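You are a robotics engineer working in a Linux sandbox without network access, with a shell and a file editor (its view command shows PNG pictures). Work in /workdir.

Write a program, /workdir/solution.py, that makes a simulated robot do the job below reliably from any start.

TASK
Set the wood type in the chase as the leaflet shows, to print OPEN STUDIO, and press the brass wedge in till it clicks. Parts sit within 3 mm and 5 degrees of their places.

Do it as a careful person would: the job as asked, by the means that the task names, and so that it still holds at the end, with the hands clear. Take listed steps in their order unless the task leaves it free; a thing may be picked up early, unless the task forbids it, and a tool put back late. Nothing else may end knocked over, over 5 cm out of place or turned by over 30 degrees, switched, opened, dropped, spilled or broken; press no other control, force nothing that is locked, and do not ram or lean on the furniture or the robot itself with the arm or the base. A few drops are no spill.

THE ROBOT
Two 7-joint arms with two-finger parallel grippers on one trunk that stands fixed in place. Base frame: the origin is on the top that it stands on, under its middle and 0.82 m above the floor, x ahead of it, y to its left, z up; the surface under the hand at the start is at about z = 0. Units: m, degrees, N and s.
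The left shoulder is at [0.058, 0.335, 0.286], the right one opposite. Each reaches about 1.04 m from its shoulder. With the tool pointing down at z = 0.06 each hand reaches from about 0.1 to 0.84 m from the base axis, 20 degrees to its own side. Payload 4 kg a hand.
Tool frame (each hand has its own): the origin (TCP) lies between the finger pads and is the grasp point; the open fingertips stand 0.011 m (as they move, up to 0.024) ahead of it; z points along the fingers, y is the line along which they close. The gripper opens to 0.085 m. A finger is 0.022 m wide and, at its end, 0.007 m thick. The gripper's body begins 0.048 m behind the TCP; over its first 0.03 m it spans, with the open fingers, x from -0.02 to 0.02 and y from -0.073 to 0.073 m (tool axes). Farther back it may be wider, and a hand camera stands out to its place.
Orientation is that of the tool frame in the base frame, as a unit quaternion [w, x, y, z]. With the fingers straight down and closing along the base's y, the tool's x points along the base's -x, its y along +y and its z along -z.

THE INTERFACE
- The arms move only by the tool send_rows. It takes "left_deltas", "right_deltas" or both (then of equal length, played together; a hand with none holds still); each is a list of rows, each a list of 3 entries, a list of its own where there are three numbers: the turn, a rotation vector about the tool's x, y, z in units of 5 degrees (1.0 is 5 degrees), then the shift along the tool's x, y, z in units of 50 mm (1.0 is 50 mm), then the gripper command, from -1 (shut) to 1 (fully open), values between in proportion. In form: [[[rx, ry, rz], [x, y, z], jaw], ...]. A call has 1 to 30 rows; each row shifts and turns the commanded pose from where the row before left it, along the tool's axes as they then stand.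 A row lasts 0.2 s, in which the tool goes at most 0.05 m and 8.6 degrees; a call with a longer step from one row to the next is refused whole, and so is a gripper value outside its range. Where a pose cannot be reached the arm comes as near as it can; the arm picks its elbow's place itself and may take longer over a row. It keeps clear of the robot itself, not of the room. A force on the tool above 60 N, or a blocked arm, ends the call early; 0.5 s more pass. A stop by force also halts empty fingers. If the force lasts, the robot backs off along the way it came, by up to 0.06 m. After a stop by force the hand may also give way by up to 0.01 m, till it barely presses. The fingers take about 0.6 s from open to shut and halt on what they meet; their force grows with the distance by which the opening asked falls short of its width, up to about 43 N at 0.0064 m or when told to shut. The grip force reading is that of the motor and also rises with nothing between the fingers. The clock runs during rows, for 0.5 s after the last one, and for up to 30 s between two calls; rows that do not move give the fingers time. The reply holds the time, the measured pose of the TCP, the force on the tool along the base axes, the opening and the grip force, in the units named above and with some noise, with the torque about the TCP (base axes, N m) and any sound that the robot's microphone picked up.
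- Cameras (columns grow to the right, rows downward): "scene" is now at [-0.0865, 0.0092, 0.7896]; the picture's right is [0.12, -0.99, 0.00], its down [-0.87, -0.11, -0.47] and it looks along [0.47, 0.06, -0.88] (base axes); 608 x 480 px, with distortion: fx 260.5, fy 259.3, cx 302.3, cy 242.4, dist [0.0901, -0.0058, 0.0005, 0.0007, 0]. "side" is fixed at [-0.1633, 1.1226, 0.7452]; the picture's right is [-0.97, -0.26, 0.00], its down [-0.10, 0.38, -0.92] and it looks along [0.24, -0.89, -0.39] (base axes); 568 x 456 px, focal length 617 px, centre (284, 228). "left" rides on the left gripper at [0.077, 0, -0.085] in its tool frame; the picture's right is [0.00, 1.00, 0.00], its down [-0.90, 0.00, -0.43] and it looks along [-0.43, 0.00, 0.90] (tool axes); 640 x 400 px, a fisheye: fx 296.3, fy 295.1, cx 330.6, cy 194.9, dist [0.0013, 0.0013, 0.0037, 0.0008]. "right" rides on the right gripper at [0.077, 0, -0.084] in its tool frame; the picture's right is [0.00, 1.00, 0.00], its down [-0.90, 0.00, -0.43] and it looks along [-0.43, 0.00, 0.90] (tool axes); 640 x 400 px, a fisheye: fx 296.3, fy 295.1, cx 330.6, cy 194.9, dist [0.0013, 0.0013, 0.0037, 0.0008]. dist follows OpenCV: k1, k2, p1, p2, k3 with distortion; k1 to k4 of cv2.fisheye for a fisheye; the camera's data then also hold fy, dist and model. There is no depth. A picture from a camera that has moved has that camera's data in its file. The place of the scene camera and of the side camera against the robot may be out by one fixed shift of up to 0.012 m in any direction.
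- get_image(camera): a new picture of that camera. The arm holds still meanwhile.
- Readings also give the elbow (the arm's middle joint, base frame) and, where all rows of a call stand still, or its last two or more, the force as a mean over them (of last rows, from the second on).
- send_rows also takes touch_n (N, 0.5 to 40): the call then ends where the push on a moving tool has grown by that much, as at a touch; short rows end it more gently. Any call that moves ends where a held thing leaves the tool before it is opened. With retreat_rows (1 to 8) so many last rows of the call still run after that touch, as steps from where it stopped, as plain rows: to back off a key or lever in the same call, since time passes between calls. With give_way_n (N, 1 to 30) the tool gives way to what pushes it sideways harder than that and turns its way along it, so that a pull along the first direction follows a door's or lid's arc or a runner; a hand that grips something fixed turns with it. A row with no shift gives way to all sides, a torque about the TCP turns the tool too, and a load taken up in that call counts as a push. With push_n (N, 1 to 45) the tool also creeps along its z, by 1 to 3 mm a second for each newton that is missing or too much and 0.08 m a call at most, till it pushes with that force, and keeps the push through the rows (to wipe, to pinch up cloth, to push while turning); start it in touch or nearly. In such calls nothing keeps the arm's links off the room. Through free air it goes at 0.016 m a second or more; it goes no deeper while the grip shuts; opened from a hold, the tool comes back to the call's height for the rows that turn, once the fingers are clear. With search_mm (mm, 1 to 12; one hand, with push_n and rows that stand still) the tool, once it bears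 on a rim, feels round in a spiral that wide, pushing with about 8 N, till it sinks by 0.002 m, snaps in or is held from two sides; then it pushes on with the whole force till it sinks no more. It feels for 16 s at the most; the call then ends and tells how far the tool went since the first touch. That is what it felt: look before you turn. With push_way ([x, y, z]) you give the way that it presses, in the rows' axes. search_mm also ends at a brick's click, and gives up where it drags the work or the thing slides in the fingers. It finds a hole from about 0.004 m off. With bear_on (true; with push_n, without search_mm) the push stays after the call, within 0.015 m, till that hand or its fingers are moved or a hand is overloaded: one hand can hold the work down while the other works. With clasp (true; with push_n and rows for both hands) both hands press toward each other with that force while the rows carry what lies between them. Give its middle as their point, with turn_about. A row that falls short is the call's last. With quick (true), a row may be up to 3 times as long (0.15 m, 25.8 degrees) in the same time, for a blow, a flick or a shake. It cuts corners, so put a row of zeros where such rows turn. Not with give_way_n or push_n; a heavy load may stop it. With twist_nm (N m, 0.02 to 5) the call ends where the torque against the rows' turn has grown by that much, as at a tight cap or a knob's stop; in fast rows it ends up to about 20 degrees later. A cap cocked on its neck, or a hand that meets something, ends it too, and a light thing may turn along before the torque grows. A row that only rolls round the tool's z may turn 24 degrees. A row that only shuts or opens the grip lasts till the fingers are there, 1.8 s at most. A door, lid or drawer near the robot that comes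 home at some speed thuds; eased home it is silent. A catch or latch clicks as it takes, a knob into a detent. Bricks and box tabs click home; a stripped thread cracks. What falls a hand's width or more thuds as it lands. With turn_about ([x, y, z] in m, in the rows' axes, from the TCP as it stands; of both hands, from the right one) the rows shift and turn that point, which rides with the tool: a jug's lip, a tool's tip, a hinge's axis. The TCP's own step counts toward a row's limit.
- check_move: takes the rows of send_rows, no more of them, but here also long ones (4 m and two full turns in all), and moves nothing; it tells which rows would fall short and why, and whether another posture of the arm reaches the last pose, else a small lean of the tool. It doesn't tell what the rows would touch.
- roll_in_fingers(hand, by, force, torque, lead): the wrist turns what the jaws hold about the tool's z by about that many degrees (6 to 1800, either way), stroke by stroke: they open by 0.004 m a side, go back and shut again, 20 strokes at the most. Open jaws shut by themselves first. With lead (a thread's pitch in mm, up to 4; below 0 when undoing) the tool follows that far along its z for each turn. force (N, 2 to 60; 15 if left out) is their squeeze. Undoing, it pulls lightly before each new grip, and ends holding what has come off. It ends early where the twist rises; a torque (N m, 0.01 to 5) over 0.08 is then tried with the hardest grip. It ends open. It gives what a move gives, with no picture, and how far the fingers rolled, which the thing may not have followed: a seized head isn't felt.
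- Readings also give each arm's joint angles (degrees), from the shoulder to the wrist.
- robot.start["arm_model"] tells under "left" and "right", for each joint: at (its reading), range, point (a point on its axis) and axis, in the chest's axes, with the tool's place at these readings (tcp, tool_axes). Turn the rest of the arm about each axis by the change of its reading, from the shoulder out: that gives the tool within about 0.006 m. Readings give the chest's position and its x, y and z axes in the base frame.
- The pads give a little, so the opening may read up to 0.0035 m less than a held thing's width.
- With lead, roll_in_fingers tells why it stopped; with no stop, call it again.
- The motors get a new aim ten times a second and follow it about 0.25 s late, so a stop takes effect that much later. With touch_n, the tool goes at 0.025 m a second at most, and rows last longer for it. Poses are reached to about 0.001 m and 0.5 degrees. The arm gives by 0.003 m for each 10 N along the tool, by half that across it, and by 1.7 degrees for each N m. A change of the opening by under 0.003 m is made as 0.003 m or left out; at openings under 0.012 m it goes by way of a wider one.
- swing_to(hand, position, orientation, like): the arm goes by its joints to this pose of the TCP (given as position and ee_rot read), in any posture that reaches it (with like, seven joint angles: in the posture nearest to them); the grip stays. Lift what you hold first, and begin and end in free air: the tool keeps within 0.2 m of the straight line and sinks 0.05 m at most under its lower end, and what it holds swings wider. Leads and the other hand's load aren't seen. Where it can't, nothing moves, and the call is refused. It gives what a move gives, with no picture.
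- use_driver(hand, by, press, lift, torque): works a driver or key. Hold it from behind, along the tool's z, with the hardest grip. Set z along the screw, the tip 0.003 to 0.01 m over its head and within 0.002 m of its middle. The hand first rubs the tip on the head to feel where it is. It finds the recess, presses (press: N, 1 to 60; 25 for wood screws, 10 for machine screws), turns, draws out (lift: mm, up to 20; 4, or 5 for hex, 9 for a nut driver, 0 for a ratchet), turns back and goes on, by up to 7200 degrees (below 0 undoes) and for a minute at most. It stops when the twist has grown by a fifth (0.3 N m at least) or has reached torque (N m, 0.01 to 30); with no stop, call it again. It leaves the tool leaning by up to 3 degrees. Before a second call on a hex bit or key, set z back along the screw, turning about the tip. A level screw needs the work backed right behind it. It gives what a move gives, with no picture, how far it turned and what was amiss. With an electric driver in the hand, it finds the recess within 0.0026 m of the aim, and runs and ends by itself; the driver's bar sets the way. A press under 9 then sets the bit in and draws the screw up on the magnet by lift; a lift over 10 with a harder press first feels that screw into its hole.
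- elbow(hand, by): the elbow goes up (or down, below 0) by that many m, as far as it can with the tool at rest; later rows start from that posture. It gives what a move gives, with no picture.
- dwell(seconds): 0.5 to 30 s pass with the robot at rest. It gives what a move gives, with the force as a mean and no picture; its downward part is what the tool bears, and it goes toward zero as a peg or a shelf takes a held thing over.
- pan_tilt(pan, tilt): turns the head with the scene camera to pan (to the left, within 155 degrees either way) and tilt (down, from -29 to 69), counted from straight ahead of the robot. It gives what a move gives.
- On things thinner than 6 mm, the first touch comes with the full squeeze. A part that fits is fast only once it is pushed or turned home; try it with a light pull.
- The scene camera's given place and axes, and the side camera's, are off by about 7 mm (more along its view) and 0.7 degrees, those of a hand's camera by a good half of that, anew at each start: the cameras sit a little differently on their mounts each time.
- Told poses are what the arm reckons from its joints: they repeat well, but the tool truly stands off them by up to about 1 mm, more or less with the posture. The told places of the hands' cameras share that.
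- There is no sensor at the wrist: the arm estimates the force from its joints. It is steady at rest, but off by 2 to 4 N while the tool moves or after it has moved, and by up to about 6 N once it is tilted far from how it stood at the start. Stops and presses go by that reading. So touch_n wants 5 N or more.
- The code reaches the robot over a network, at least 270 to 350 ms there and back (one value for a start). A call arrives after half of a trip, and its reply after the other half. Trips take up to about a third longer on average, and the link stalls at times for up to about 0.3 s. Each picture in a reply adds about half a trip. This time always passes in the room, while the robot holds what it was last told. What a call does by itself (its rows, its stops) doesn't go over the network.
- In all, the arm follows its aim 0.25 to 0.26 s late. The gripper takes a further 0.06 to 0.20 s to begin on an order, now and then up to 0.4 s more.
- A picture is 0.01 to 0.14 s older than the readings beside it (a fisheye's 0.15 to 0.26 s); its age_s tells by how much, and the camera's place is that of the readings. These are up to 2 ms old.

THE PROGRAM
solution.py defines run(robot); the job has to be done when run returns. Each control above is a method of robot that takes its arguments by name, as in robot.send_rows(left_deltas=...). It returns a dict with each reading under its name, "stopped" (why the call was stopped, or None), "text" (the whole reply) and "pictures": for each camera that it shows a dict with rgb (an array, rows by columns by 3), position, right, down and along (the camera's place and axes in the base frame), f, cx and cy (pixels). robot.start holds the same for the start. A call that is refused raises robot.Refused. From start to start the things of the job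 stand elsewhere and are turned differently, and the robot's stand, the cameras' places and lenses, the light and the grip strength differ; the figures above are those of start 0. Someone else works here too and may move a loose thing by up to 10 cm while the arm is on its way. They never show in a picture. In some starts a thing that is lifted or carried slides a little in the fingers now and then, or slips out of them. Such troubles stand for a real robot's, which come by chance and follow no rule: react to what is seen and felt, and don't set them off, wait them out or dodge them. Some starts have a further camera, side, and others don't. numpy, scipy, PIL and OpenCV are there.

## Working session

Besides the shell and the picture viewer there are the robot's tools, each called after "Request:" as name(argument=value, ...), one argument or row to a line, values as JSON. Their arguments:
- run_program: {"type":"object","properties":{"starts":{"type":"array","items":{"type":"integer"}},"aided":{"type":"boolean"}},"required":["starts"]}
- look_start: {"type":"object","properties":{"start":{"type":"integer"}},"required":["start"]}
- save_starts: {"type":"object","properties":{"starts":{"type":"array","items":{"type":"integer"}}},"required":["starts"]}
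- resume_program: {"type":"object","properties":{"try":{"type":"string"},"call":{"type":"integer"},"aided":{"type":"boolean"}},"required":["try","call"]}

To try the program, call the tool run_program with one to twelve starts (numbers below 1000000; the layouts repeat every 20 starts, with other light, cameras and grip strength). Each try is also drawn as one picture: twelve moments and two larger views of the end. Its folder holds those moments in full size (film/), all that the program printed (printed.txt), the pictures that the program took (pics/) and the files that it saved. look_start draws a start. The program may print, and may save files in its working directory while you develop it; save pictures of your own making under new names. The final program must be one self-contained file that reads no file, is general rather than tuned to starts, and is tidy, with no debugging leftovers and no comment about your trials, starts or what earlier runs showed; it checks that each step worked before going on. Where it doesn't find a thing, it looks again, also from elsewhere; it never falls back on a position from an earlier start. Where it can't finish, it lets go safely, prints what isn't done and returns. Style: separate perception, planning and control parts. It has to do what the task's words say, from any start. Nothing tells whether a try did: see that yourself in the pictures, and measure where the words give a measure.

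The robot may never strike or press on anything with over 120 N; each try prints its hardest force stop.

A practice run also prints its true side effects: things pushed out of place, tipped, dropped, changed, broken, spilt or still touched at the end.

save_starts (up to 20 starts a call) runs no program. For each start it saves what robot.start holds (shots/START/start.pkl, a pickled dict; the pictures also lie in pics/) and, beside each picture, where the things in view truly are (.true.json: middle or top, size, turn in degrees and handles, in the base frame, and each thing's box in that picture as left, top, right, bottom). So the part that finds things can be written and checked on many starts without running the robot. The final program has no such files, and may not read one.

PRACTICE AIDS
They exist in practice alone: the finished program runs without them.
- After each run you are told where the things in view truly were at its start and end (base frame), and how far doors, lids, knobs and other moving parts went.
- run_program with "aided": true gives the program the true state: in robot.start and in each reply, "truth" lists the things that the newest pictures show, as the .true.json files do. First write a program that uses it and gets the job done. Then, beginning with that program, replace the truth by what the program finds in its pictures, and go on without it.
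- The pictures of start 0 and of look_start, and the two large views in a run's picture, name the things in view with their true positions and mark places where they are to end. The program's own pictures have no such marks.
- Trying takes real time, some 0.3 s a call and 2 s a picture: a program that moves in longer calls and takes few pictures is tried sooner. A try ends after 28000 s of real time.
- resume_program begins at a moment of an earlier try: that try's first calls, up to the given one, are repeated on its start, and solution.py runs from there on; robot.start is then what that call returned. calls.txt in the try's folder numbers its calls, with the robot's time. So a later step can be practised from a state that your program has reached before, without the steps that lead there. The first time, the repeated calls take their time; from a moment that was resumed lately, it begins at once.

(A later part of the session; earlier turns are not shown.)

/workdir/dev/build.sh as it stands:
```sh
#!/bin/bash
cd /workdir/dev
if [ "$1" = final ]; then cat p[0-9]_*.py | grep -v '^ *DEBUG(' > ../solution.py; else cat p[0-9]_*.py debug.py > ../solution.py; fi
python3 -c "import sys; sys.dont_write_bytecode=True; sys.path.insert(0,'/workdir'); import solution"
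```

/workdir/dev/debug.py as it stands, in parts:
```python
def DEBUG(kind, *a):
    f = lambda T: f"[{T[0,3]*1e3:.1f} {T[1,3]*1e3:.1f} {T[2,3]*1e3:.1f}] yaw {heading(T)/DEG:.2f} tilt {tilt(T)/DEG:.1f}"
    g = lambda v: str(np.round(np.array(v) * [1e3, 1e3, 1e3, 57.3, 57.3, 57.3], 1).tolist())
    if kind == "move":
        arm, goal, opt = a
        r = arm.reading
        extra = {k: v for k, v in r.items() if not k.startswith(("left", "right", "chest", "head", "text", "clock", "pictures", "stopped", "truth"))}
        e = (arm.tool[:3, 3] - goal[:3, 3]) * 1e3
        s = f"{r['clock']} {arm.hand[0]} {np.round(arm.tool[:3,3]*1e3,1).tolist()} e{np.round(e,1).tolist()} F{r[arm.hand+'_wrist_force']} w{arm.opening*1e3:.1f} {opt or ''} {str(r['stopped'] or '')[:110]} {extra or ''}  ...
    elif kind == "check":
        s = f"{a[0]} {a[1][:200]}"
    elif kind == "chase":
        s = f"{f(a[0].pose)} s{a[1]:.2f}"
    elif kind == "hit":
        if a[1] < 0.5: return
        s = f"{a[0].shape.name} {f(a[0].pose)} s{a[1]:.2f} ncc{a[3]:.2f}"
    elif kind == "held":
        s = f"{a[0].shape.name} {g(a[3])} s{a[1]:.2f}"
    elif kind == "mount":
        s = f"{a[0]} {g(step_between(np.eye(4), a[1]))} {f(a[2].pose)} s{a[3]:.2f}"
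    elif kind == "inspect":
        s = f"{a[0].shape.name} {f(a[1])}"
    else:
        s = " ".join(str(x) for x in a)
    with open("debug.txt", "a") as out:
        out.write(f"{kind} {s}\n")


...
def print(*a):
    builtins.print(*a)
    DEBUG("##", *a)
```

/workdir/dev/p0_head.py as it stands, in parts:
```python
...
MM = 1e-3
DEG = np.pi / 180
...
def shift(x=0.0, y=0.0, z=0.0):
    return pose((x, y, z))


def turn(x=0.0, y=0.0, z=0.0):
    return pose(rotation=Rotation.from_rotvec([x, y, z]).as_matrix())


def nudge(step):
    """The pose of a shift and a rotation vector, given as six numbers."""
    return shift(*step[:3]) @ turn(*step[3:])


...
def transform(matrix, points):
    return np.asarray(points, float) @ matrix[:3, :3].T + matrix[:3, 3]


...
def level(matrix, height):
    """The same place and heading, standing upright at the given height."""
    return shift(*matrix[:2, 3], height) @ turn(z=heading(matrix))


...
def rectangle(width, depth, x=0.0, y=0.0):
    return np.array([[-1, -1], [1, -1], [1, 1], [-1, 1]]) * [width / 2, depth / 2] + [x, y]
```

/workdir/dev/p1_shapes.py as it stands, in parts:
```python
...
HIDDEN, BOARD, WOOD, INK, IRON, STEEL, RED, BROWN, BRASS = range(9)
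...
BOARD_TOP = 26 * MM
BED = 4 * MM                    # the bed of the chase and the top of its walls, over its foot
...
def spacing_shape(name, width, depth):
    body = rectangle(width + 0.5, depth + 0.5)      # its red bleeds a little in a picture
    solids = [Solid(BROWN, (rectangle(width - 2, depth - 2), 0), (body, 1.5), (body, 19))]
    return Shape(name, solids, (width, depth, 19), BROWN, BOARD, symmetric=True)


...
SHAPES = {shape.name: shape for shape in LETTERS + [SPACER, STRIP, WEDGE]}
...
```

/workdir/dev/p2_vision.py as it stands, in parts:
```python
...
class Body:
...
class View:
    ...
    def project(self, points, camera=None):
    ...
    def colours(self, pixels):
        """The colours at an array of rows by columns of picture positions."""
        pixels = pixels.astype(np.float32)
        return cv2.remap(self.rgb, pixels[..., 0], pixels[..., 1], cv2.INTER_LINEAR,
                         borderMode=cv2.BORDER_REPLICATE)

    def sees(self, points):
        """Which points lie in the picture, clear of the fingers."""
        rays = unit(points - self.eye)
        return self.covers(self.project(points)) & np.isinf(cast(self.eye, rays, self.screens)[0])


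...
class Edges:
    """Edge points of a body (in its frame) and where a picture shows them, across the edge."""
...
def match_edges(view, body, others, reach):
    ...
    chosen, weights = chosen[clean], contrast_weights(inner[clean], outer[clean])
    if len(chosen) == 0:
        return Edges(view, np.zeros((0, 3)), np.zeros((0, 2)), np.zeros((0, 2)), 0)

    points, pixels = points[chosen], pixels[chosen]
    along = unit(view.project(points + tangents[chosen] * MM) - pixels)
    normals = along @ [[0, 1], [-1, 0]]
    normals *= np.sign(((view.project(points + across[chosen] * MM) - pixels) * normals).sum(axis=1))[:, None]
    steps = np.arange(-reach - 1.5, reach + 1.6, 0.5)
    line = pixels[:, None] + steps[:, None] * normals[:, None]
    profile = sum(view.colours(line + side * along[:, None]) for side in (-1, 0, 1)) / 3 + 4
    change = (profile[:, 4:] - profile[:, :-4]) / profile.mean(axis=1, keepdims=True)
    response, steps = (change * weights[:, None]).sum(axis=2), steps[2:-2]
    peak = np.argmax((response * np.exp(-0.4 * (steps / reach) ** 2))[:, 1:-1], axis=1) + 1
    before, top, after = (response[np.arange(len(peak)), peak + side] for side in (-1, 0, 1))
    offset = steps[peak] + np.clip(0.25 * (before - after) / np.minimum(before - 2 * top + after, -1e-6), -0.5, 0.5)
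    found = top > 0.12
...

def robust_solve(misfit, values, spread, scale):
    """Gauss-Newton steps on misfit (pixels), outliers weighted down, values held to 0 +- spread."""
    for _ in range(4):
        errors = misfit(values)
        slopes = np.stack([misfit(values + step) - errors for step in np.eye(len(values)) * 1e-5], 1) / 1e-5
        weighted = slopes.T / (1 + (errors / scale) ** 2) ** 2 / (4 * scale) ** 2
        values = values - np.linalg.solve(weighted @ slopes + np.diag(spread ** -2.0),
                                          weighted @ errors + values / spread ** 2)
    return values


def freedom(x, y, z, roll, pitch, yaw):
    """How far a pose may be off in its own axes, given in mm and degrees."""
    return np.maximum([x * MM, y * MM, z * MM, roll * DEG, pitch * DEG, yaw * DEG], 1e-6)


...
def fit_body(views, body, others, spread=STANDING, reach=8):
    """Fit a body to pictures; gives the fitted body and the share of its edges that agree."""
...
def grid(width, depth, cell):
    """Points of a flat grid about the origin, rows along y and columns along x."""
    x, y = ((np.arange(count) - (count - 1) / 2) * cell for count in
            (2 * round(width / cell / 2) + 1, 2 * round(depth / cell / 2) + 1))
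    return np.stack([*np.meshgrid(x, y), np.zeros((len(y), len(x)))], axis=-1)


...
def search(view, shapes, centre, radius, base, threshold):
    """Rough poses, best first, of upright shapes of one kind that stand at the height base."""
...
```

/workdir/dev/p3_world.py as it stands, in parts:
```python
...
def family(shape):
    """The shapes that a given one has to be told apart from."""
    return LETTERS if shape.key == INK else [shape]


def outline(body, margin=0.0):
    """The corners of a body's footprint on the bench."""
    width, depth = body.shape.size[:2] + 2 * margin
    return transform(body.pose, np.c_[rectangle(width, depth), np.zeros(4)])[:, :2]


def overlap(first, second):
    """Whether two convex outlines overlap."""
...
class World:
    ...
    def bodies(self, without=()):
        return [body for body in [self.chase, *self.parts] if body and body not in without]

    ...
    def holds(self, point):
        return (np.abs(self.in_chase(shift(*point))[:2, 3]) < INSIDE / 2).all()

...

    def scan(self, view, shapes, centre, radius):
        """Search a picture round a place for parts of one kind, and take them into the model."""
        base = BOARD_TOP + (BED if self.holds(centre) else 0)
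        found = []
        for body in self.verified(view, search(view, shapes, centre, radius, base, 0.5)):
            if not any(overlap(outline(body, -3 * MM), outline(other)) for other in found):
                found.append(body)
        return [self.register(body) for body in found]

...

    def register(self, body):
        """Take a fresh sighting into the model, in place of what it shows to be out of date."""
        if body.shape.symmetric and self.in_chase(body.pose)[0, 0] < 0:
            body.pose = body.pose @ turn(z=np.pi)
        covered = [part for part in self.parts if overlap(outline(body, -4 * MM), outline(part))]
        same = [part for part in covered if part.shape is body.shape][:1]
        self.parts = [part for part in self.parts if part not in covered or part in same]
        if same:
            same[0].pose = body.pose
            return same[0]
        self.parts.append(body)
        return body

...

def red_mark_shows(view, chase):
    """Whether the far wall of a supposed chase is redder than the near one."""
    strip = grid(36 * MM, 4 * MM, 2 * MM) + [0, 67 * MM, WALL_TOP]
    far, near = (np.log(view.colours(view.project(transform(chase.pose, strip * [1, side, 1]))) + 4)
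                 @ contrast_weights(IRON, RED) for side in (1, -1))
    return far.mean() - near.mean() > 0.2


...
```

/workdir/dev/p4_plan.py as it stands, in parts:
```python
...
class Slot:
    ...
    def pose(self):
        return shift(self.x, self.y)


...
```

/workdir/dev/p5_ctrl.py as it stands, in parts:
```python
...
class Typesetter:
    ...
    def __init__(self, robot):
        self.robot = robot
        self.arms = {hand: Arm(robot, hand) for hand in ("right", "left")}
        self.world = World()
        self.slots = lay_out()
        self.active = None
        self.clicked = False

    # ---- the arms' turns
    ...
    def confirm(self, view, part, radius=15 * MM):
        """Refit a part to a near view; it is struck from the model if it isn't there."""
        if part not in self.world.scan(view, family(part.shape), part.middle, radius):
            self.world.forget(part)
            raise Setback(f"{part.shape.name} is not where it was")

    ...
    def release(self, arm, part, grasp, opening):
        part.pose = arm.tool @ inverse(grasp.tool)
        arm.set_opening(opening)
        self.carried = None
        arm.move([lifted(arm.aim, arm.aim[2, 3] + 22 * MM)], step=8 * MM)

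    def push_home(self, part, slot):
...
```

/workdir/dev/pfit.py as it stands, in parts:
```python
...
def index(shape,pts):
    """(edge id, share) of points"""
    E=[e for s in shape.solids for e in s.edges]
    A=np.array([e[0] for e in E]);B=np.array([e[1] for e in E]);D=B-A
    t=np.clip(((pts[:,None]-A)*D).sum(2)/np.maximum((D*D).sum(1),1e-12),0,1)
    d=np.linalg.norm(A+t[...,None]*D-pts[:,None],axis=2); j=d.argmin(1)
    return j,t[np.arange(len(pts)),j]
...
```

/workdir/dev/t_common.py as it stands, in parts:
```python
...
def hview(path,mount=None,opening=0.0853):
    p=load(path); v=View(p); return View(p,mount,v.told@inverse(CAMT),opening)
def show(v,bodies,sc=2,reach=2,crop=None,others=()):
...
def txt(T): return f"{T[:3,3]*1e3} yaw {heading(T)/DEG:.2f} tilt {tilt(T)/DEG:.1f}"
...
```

View /workdir/pics/m1.png

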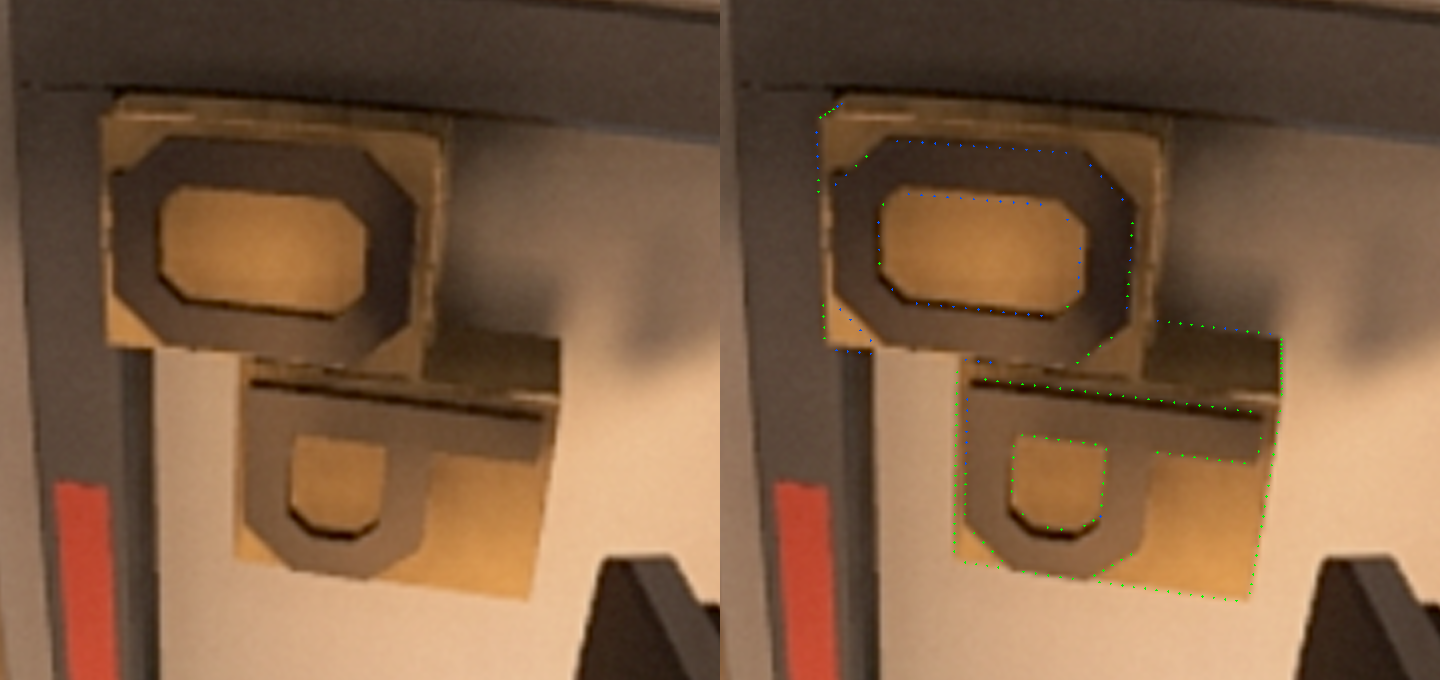

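```bash
cd /workdir/dev; cat > t6.py <<'E'
from t_common import *
R='/workdir/runs/006_start0/pics/'
mr=nudge(np.array([-1.7e-3,-2.6e-3,0.5e-3,-0.1*DEG,0.3*DEG,0.2*DEG]))
v=hview(R+'034_right.png',mr,0.0853)
B=[Body(SHAPES[n],shift(x,y,0.026)@turn(z=-92*DEG)) for n,x,y in [('spacer',.353,-.190),('strip',.275,-.272),('wedge',.210,-.270)]]
F=[]
for b in B:
    hits=search(v,[b.shape],(0.28,-0.24),0.12,0.026,0.3)
    for s,h in hits[:3]: print(round(s,2),h.shape.name,txt(h.pose))
    f,s=fit_body([v],b,[],freedom(4,4,1.5,.5,.5,6),4); print('fit',s,txt(f.pose)); F.append(f)
im=show(v,F,4,crop=(240,70,440,260))
raw=show(v,[],4,crop=(240,70,440,260))
cv2.imwrite('/workdir/pics/m1.png',np.hstack([raw,im]))
for n,(x,y) in dict(spacer=(400,105),strip=(325,170),wedge=(265,130),board=(360,170),board2=(295,170),side=(400,125)).items(): print(n,v.rgb[y-1:y+2,x-1:x+2].mean((0,1)))
E
python3 t6.py
```

```text
0.76 spacer [ 353.45 -192.03   26.  ] yaw 170.00 tilt 0.0
0.76 spacer [ 353.23 -194.59   26.  ] yaw 10.00 tilt 0.0
0.75 spacer [ 354.85 -192.28   26.  ] yaw 100.00 tilt 0.0
fit 0.8260869565217391 [ 353.34 -191.34   26.19] yaw -91.04 tilt 0.0
0.76 strip [ 276.88 -271.91   26.  ] yaw 88.00 tilt 0.0
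0.71 strip [ 278.23 -276.01   26.  ] yaw 84.00 tilt 0.0
0.61 strip [ 277.12 -272.12   26.  ] yaw 92.00 tilt 0.0
fit 0.6370967741935484 [ 276.21 -271.06   25.97] yaw -92.07 tilt 0.0
0.87 wedge [ 274.89 -271.84   26.  ] yaw 88.00 tilt 0.0
0.86 wedge [ 210.92 -269.61   26.  ] yaw 88.00 tilt 0.0
0.8 wedge [ 276.66 -271.82   26.  ] yaw 84.00 tilt 0.0
fit 0.6071428571428571 [ 209.65 -269.97   25.97] yaw -93.01 tilt 0.0
spacer [96.89 43.44 18.56]
strip [106.78  46.67  19.33]
wedge [156.33  99.78  33.56]
board [80.78 53.89 29.78]
board2 [89.33 58.22 31.44]
side [90.22 39.67 15.56]
```

View /workdir/pics/m1.png

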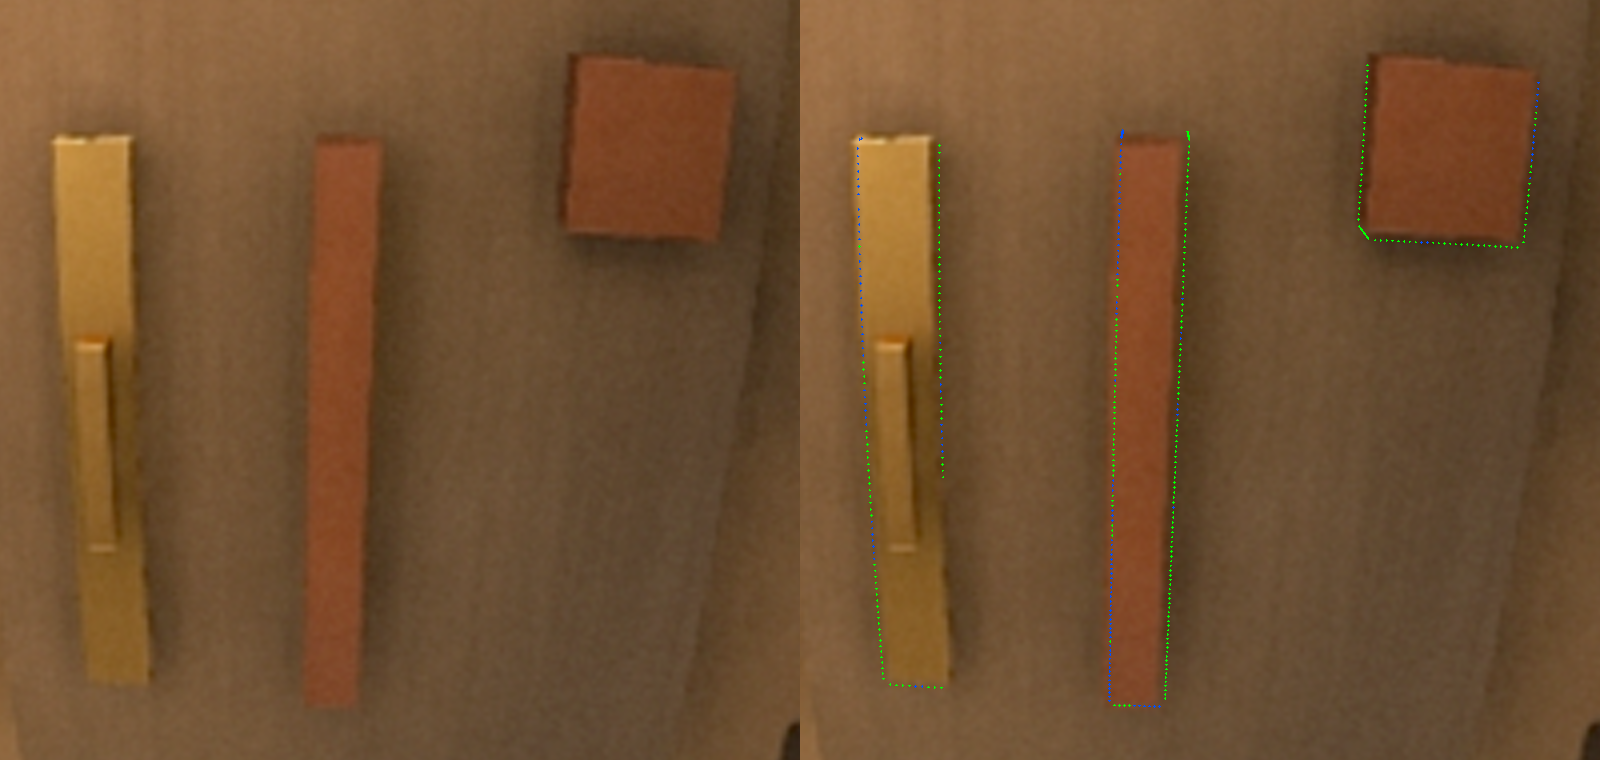

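```bash
cd /workdir/dev; cat > t7.py <<'E'
from t_common import *
R='/workdir/runs/006_start0/pics/'
im=cv2.imread(R+'034_right.png')[:,:,::-1].astype(float)
for y in (150,215):
    row=im[y-2:y+3].mean(0)
    for a,b in ((250,282),(312,340)):
        print('x',np.arange(a,b))
        for c in range(3): print('RGB'[c],np.round(row[a:b,c]).astype(int))
        yc=cv2.cvtColor(row[None].astype('float32')/255,cv2.COLOR_RGB2YCrCb)[0]*255
        for c in range(3): print(['Y','r','b'][c],np.round(yc[a:b,c]).astype(int))
E
python3 t7.py
```

```text
x [250 251 252 253 254 255 256 257 258 259 260 261 262 263 264 265 266 267 268 269 270 271 272 273 274 275 276 277 278 279 280 281]
R [ 96  93  91  94 105 124 137 135 135 138 139 138 136 136 136 136 134 136 132 130 130 130 124  95  73  69  71  73  76  77  79  82]
G [62 59 58 58 65 79 87 85 83 86 86 85 83 83 84 84 82 84 81 79 79 80 78 56 41 42 45 47 48 48 49 52]
B [33 31 28 27 27 30 32 27 26 28 28 27 26 26 26 27 26 28 25 25 25 27 30 18 13 17 21 22 23 23 24 26]
Y [69 66 65 65 73 87 96 94 92 95 95 94 92 92 93 93 91 93 90 88 88 89 86 63 47 47 50 52 53 54 55 58]
r [147 147 146 148 151 154 157 157 158 158 158 159 158 158 158 158 158 158 158 157 157 157 155 150 146 143 143 143 143 144 145 144]
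b [107 108 107 106 102  96  92  90  90  90  89  90  90  90  90  90  91  91  91  92  92  93  96 102 108 111 111 111 110 110 110 109]
x [312 313 314 315 316 317 318 319 320 321 322 323 324 325 326 327 328 329 330 331 332 333 334 335 336 337 338 339]
R [ 75  74  74  75  79  94 106 112 113 113 113 113 115 114 113 110 108 106 105 104  98  77  63  57  57  57  59  61]
G [48 48 48 48 46 49 51 50 49 49 50 50 51 50 50 49 47 47 46 47 49 38 34 35 36 36 37 38]
B [25 24 25 24 21 22 23 22 20 20 21 21 21 22 21 20 19 19 19 20 23 14 12 13 14 15 17 17]
Y [54 53 53 54 53 60 64 65 65 65 66 66 66 66 66 64 62 61 61 61 61 47 40 39 40 40 42 43]
r [143 143 142 143 146 152 158 161 162 162 161 162 162 162 161 161 160 159 159 158 155 149 144 141 140 140 140 140]
b [111 111 111 111 109 106 104 103 102 102 102 103 102 103 102 103 103 103 104 105 106 109 112 113 113 114 114 113]
x [250 251 252 253 254 255 256 257 258 259 260 261 262 263 264 265 266 267 268 269 270 271 272 273 274 275 276 277 278 279 280 281]
R [ 96  95  93  90  87  87  85  85  87  94 102 107 107 107 108 107 106 107 106 106 105 106 107 107 106  91  69  61  61  63  65  66]
G [62 62 62 59 57 57 56 56 56 58 63 66 66 66 67 66 67 67 65 65 64 64 66 65 67 56 41 36 39 40 41 42]
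B [34 35 33 32 30 31 30 29 26 23 22 22 21 20 20 19 20 20 19 21 18 18 20 20 23 18 11 12 17 20 20 20]
Y [69 69 68 65 63 63 61 62 62 65 70 73 73 73 74 73 73 73 72 72 71 71 73 72 73 62 46 41 43 45 46 47]
r [146 146 145 145 145 144 144 144 146 148 150 151 152 152 152 152 151 152 152 152 152 152 152 152 151 148 144 142 140 141 141 141]
b [108 108 108 109 109 110 110 109 107 104 100  99  98  97  97  97  97  98  98  98  98  98  97  98  99 103 108 111 113 113 113 112]
x [312 313 314 315 316 317 318 319 320 321 322 323 324 325 326 327 328 329 330 331 332 333 334 335 336 337 338 339]
R [ 75  74  76  79  85  99 106 108 110 109 107 108 107 108 107 106 105 101  81  60  54  53  54  55  56  61  63  66]
G [50 48 49 47 43 47 48 48 50 51 49 49 49 49 49 49 49 48 41 31 32 33 34 36 36 39 41 43]
B [28 26 26 23 19 21 22 22 24 23 23 23 23 23 22 22 23 25 19 13 14 15 17 19 19 21 23 24]
Y [55 53 54 54 53 60 63 63 65 65 63 64 64 64 63 63 63 61 50 38 36 37 38 40 40 44 45 48]
r [142 142 143 146 150 156 158 159 159 159 159 159 159 159 159 158 158 156 149 143 140 139 139 139 139 140 140 140]
b [112 112 112 110 108 106 105 104 104 104 105 104 104 105 104 105 105 107 110 113 115 116 115 116 115 115 115 114]
```

```bash
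cd /workdir/dev; python3 - <<'E'
s=open('p2_vision.py').read()
old=s[s.index("    steps = np.arange(-reach - 1.5"):s.index("def robust_solve")]
new='''    steps = np.arange(-reach - 3, reach + 3.1, 0.5)
    line = pixels[:, None] + steps[:, None] * normals[:, None]
    offset, found = locate_step(sum(view.colours(line + side * along[:, None]) for side in (-1, 0, 1)) / 3 + 4,
                                steps, weights, reach)
    return Edges(view, local[chosen][found], (pixels + normals * offset[:, None])[found],
                 normals[found], len(chosen))


def locate_step(profiles, steps, weights, reach):
    """Where each colour profile changes in the way that its weights ask for, and whether it does.

    A picture's hue is softer than its brightness, so the weights only pick the edge; its place
    is then taken from the change of colour that is really there.
    """
    rows = np.arange(len(profiles))
    change, steps = profiles[:, 4:] - profiles[:, :-4], steps[2:-2]
    response = (change / profiles.mean(axis=1, keepdims=True) * weights[:, None]).sum(axis=2)
    rough = np.argmax(np.where(np.abs(steps) <= reach, response * np.exp(-0.4 * (steps / reach) ** 2), -1), axis=1)
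    jump = change[rows, rough - 2] + change[rows, rough + 2]
    sharp = (change * jump[:, None]).sum(axis=2)
    peak = np.argmax(np.where(np.abs(steps - steps[rough, None]) <= 1.5, sharp, -np.inf), axis=1)
    before, top, after = (sharp[rows, peak + side] for side in (-1, 0, 1))
    fraction = np.clip(0.25 * (before - after) / np.minimum(before - 2 * top + after, -1e-6), -0.5, 0.5)
    return steps[peak] + fraction, response[rows, rough] > 0.12


'''
s=s.replace(old,new)
open('p2_vision.py','w').write(s)
E
python3 t6.py
```

```text
0.76 spacer [ 353.45 -192.03   26.  ] yaw 170.00 tilt 0.0
0.76 spacer [ 353.23 -194.59   26.  ] yaw 10.00 tilt 0.0
0.75 spacer [ 354.85 -192.28   26.  ] yaw 100.00 tilt 0.0
fit 0.9456521739130435 [ 352.69 -189.62   25.83] yaw -91.79 tilt 0.0
0.76 strip [ 276.88 -271.91   26.  ] yaw 88.00 tilt 0.0
0.71 strip [ 278.23 -276.01   26.  ] yaw 84.00 tilt 0.0
0.61 strip [ 277.12 -272.12   26.  ] yaw 92.00 tilt 0.0
fit 0.8790322580645161 [ 274.46 -271.98   25.72] yaw -92.23 tilt 0.0
0.87 wedge [ 274.89 -271.84   26.  ] yaw 88.00 tilt 0.0
0.86 wedge [ 210.92 -269.61   26.  ] yaw 88.00 tilt 0.0
0.8 wedge [ 276.66 -271.82   26.  ] yaw 84.00 tilt 0.0
fit 0.5405405405405406 [ 209.84 -269.31   25.81] yaw -92.06 tilt 0.0
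spacer [96.89 43.44 18.56]
strip [106.78  46.67  19.33]
wedge [156.33  99.78  33.56]
board [80.78 53.89 29.78]
board2 [89.33 58.22 31.44]
side [90.22 39.67 15.56]
```

View /workdir/pics/m1.png

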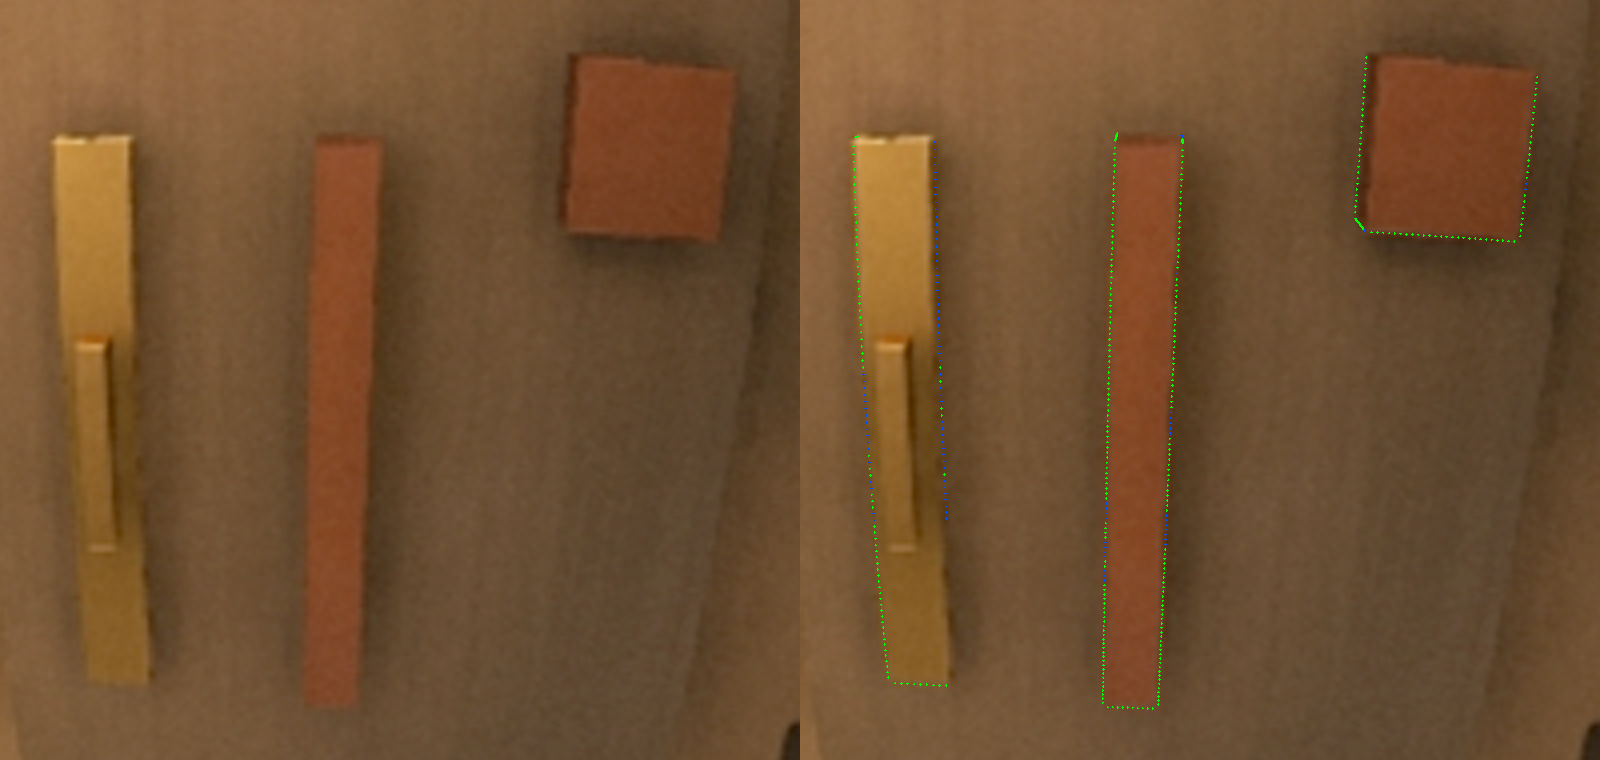

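```bash
cd /workdir/dev; python3 - <<'E'
s=open('p1_shapes.py').read()
s=s.replace("    body = rectangle(width + 0.5, depth + 0.5)      # its red bleeds a little in a picture\n","    body = rectangle(width, depth)\n")
open('p1_shapes.py','w').write(s)

s=open('p3_world.py').read()
old=s[s.index("    def scan(self"):s.index("    def register(self")]
new='''    def scan(self, view, shapes, centre, radius, guesses=()):
        """Search a picture round a place for parts of one kind, and take them into the model."""
        base = BOARD_TOP + (BED if self.holds(centre) else 0)
        hits = search(view, shapes, centre, radius, base, 0.5)
        hits = [(hits[0][0] if hits else 0, guess) for guess in guesses] + hits
        found = []
        for body in self.verified(view, hits):
            if not any(overlap(outline(body, -3 * MM), outline(other)) for other in found):
                found.append(body)
        return [self.register(body) for body in found]

    def verified(self, view, hits):
        """The hits whose edges bear them out, fitted, those that explain most of the picture first."""
        tried, rated = [], []
        for score, hit in hits:
            rivals = [(best, other) for best, other in tried if np.linalg.norm(other.middle - hit.middle) < 9 * MM]
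            if any(score < best - 0.15 or other.shape is hit.shape and other.pose[:3, 0] @ hit.pose[:3, 0] > 0.9
                   for best, other in rivals):
                continue
            if len(tried) >= 70:
                break
            tried.append((score, hit))
            others = [body for body in self.bodies()
                      if body is self.chase or not overlap(outline(hit, -4 * MM), outline(body))]
            fitted, support = fit_body([view], hit, others, freedom(4, 4, 1.5, 0.5, 0.5, 6))
            DEBUG("hit", fitted, support, view, score)
            if (support > 0.5 and view.sees(transform(fitted.pose, fitted.shape.points)).mean() > 0.6
                    and is_red(view, fitted) == (hit.shape.key == BROWN)):
                rated.append(((2 * support - 1) * len(hit.shape.points) ** 0.25, fitted))
        return [body for _, body in sorted(rated, key=lambda pair: -pair[0])]

'''
s=s.replace(old,new)
s=s.replace('''def red_mark_shows(''','''def is_red(view, body):
    """Whether the top of a part is clearly redder than what lies round it, as the spacing wood is."""
    width, depth, height = body.shape.size
    patches = grid(width - 6 * MM, depth - 6 * MM, 2 * MM), grid(width + 0.1, depth + 0.1, 5 * MM)
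    top, around = (np.median(np.log(view.colours(view.project(transform(body.pose, patch + [0, 0, height]))) + 4)
                             @ [1, -1, 0]) for patch in patches)
    return top - around > 0.25


def red_mark_shows(''')
open('p3_world.py','w').write(s)

s=open('p5_ctrl.py').read()
s=s.replace("if part not in self.world.scan(view, family(part.shape), part.middle, radius):","guess = Body(part.shape, level(part.pose, part.pose[2, 3]))\n        if part not in self.world.scan(view, family(part.shape), part.middle, radius, [guess]):")
s=s.replace("        self.clicked = False\n","        self.carried = None\n        self.clicked = False\n",1)
open('p5_ctrl.py','w').write(s)
s=open('debug.py').read()
s=s.replace("if a[1] < 0.5: return","if a[1] < 0.45 or (a[0].shape.key == INK and a[3] < 0.7 and a[1] < 0.95 and a[0].shape.name in 'ILT'): return")
open('debug.py','w').write(s)
E
./build.sh
```

```text
(no output)
```

Request:
run_program(
  starts=[0],
)

```text
start 0: the program ran to its end; ended at 400 s after 260 calls; force stops 0; side effects: none; picture: runs/007_start0/film.png
truly, at the start (base frame, m): type chase middle [0.29, -0.013, 0.034], turned -92.0 degrees; letter o block middle [0.298, 0.207, 0.038], turned -92.0 degrees; letter p block middle [0.375, 0.334, 0.038], turned -92.0 degrees; letter e block middle [0.223, 0.145, 0.038], turned -92.0 degrees; letter n block middle [0.3, 0.272, 0.038], turned -92.0 degrees; letter s block middle [0.231, 0.34, 0.038], turned -92.0 degrees; letter t block middle [0.367, 0.139, 0.038], turned -92.0 degrees; letter u block middle [0.372, 0.269, 0.038], turned -92.0 degrees; letter d block middle [0.228, 0.275, 0.038], turned -92.0 degrees; letter i block middle [0.295, 0.142, 0.038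], turned -92.0 degrees; letter o block middle [0.226, 0.21, 0.038], turned -92.0 degrees; end spacer middle [0.353, -0.19, 0.036], turned -92.0 degrees; spacing strip middle [0.275, -0.272, 0.036], turned -92.0 degrees; locking wedge middle [0.21, -0.27, 0.037], turned -92.0 degrees; type setting leaflet middle [0.52, -0.134, 0.143], turned -91.0 degrees; filbert brush middle [0.648, 0.253, 0.144], turned 126.0 degrees
truly, at the end (base frame, m): type chase middle [0.29, -0.013, 0.034], turned -92.0 degrees; letter o block middle [0.326, -0.082, 0.042], turned -92.0 degrees; letter p block middle [0.327, -0.052, 0.042], turned -92.0 degrees; letter e block middle [0.328, -0.022, 0.042], turned -92.0 degrees; letter n block middle [0.329, 0.008, 0.042], turned -92.0 degrees; letter s block middle [0.27, -0.079, 0.042], turned -92.0 degrees; letter t block middle [0.271, -0.049, 0.042], turned -92.0 degrees; letter u block middle [0.272, -0.018, 0.042], turned -92.0 degrees; letter d block middle [0.273, 0.013, 0.042], turned -92.0 degrees; letter i block middle [0.295, 0.142, 0.038], turned -92.0 degrees; letter o block middle [0.226, 0.21, 0.038], turned -92.0 degrees; end spacer middle [0.331, 0.046, 0.04], turned -92.0 degrees; spacing strip middle [0.3, -0.013, 0.04], turned -92.0 degrees; locking wedge middle [0.21, -0.27, 0.037], turned -92.0 degrees; letter r block middle [0.303, 0.337, 0.038], turned -92.0 degrees; letter l block middle [0.37, 0.204, 0.038], turned -92.0 degrees
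truly, parts that move: hair dryer power switch turns from 0 (shut) to 50 (open) degrees: -0 at the start, -0 to -0 on the way, -0 at the end
O is set
P is set
E is set
N is set
spacer is set
strip is set
S is set
T is set
U is set
D is set
another try: I is not where it was
not done: no recovery yet
```

```bash
cd /workdir/runs/007_start0; grep -v '^move\|^check left every\|^check right every\|^hit' debug.txt | cut -c1-120 | awk '{printf "%s | ", $0} /^##/{print ""}' | cut -c1-700; echo; tail -8 debug.txt | cut -c1-200; grep -n 'hit I' debug.txt | head -20; ls pics | tail -4
```

```text
mount left [-1.2, 0.6, -1.6, -0.6, -0.1, -0.1] [288.8 -12.4 26.0] yaw -92.37 tilt 0.0 s0.95 | mount right [-1.6, -2.4, 0.5, -0.1, 0.3, 0.1] [289.4 -12.4 26.0] yaw -92.05 tilt 0.0 s0.97 | held O [0.5, 0.1, 0.2, -0.1, -0.9, 0.1] s0.85 | chase [289.1 -12.8 26.0] yaw -92.07 tilt 0.0 s0.75 | chase [289.4 -12.4 26.1] yaw -92.06 tilt 0.0 s0.78 | inspect O [67.6 21.5 0.0] yaw 0.53 tilt 0.1 | chase [289.5 -12.7 25.9] yaw -92.00 tilt 0.0 s0.79 | inspect O [67.3 38.9 0.3] yaw 0.11 tilt 0.0 | ## O is set | 
held P [0.1, -0.0, -1.3, 0.1, 0.8, 0.1] s0.64 | chase [288.9 -12.0 25.9] yaw -92.35 tilt 0.0 s0.88 | chase [288.9 -12.1 26.7] yaw -92.36 tilt 0.0 s0.80 | inspect P [37.0 22.3 0.1] yaw -0.06 tilt 0.0 | chase [288.6 -12.0 26.3] yaw -92.39 tilt 0.0 s0.81 | inspect P [36.7 38.9 0.1] yaw 0.01 tilt 0.0 | ## P is set | 
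held E [1.2, -0.1, 0.2, -0.0, 1.7, -0.1] s0.78 | chase [288.9 -12.1 26.3] yaw -92.32 tilt 0.0 s0.89 | chase [288.8 -12.1 26.2] yaw -92.36 tilt 0.0 s0.82 | inspect E [7.1 21.9 0.7] yaw 0.01 tilt 0.0 | chase [288.4 -11.9 26.3] yaw -92.34 tilt 0.0 s0.85 | inspect E [7.0 38.5 -0.1] yaw -0.31 tilt 0.1 | ## E is set | 
held N [-0.8, 0.0, -0.9, -0.0, 0.9, -0.0] s0.80 | chase [288.8 -12.1 25.9] yaw -92.41 tilt 0.0 s0.86 | chase [288.7 -12.1 26.3] yaw -92.42 tilt 0.0 s0.81 | inspect N [-22.8 21.5 -0.1] yaw -0.32 tilt 0.1 | chase [288.6 -12.0 26.4] yaw -92.42 tilt 0.0 s0.83 | inspect N [-23.3 38.2 0.1] yaw 0.08 tilt 0.0 | ## N is set | 
held spacer [0.7, -0.2, 0.2, 0.0, -0.5, -0.0] s0.94 | chase [288.7 -12.7 26.2] yaw -92.39 tilt 0.0 s0.86 | chase [288.4 -12.5 26.4] yaw -92.40 tilt 0.0 s0.82 | inspect spacer [-60.7 22.3 -0.0] yaw -0.01 tilt 0.0 | chase [288.4 -12.0 26.3] yaw -92.41 tilt 0.0 s0.81 | inspect spacer [-61.1 38.7 -0.7] yaw -0.03 tilt 0.0 | ## spacer is set | 
held strip [0.9, -0.1, 0.2, 0.0, -0.6, -0.0] s0.99 | chase [288.7 -12.5 26.1] yaw -92.30 tilt 0.0 s0.79 | chase [288.5 -11.8 26.1] yaw -92.34 tilt 0.0 s0.77 | inspect strip [1.5 -6.0 -0.2] yaw 0.01 tilt 0.0 | chase [288.5 -11.9 26.2] yaw -92.35 tilt 0.0 s0.78 | inspect strip [1.4 10.9 0.9] yaw -0.18 tilt 0.0 | ## strip is set | 
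held S [0.8, 0.4, 0.6, -0.2, -1.1, 0.1] s0.97 | chase [289.4 -12.3 25.9] yaw -92.00 tilt 0.0 s0.77 | chase [289.4 -12.3 26.1] yaw -92.05 tilt 0.0 s0.78 | inspect S [67.4 -34.1 0.3] yaw -0.03 tilt 0.0 | chase [289.1 -12.3 25.9] yaw -92.08 tilt 0.0 s0.80 | inspect S [67.2 -17.2 0.1] yaw 0.18 tilt 0.0 | ## S is set | 
held T [1.4, -0.0, -0.1, -0.1, 0.4, 0.1] s0.84 | chase [289.1 -12.3 25.9] yaw -92.04 tilt 0.0 s0.75 | chase [289.4 -12.3 25.8] yaw -92.02 tilt 0.0 s0.77 | inspect T [36.7 -34.3 0.1] yaw -0.25 tilt 0.0 | chase [289.5 -12.6 26.0] yaw -92.08 tilt 0.0 s0.79 | inspect T [36.6 -18.2 0.2] yaw 0.23 tilt 0.0 | chase [289.5 -12.3 26.1] yaw -92.05 tilt 0.0 s0.82 | inspect T [36.5 -18.3 0.3] yaw 0.22 tilt 0.1 | chase [289.3 -12.4 25.8] yaw -92.05 tilt 0.0 s0.78 | inspect T [36.7 -17.2 0.1] yaw -0.01 tilt 0.0 | ## T is set | 
held U [0.6, 0.1, -1.1, -0.0, -0.8, -0.0] s0.85 | chase [289.6 -12.2 26.0] yaw -92.05 tilt 0.0 s0.81 | chase [289.5 -12.5 26.2] yaw -92.06 tilt 0.0 s0.73 | inspect U [6.9 -34.3 -0.0] yaw 0.16 tilt 0.1 | chase [289.5 -12.3 25.8] yaw -92.04 tilt 0.0 s0.79 | inspect U [6.8 -17.3 0.2] yaw 0.20 tilt 0.1 | ## U is set | 
held D [0.8, 0.2, -0.7, -0.1, -0.7, 0.0] s0.83 | chase [289.4 -12.2 26.0] yaw -92.20 tilt 0.0 s0.81 | chase [289.2 -12.6 26.0] yaw -92.09 tilt 0.0 s0.80 | inspect D [-24.2 -34.6 0.5] yaw 0.18 tilt 0.1 | chase [289.3 -12.9 25.9] yaw -92.12 tilt 0.0 s0.82 | inspect D [-24.4 -17.0 0.0] yaw -0.12 tilt 0.0 | ## D is set | 
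## another try: I is not where it was | 
## not done: no recovery yet | 

hit U [273.2 12.1 29.9] yaw -92.19 tilt 0.1 s0.70 ncc0.68
inspect D [-24.4 -17.0 0.0] yaw -0.12 tilt 0.0
## D is set
check right every row is in reach
move 399.7 r [231.8, 261.2, 104.8] e[-0.6, 0.3, -0.2] F[0.7, 0.0, -0.7] w63.6    J[61, 56, -30, 62, 26, 69, 0]
hit I [226.6 243.4 26.0] yaw 88.51 tilt 0.0 s0.48 ncc0.73
## another try: I is not where it was
## not done: no recovery yet
19:hit I [302.3 314.3 26.0] yaw 89.14 tilt 0.0 s0.50 ncc0.88
33:hit I [368.3 311.3 26.0] yaw 88.30 tilt 0.0 s0.46 ncc0.76
34:hit I [377.3 278.7 26.0] yaw 88.43 tilt 0.0 s0.88 ncc0.76
37:hit I [234.8 317.1 26.0] yaw 89.27 tilt 0.0 s0.50 ncc0.71
38:hit I [300.8 281.8 26.0] yaw 88.86 tilt 0.0 s0.85 ncc0.71
41:hit I [374.3 324.3 26.1] yaw 88.85 tilt 0.0 s1.00 ncc0.68
47:hit I [302.3 327.5 26.0] yaw 88.25 tilt 0.0 s1.00 ncc0.64
315:hit I [252.7 -47.7 29.9] yaw 88.21 tilt 0.0 s0.47 ncc0.75
333:hit I [270.0 -48.3 30.0] yaw 88.34 tilt 0.0 s0.55 ncc0.76
370:hit I [261.7 -28.7 30.0] yaw 88.35 tilt 0.0 s0.55 ncc0.72
421:hit I [226.6 243.4 26.0] yaw 88.51 tilt 0.0 s0.48 ncc0.73
296_right.json
296_right.png
299_right.json
299_right.png
```

```bash
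cd /workdir; python3 -c "
import cv2,numpy as np
a=cv2.imread('runs/007_start0/pics/019_left.png')[20:300,170:470]
cv2.imwrite('pics/m1.png',cv2.resize(a,None,fx=4,fy=4,interpolation=cv2.INTER_CUBIC))"
```

```text
(no output)
```

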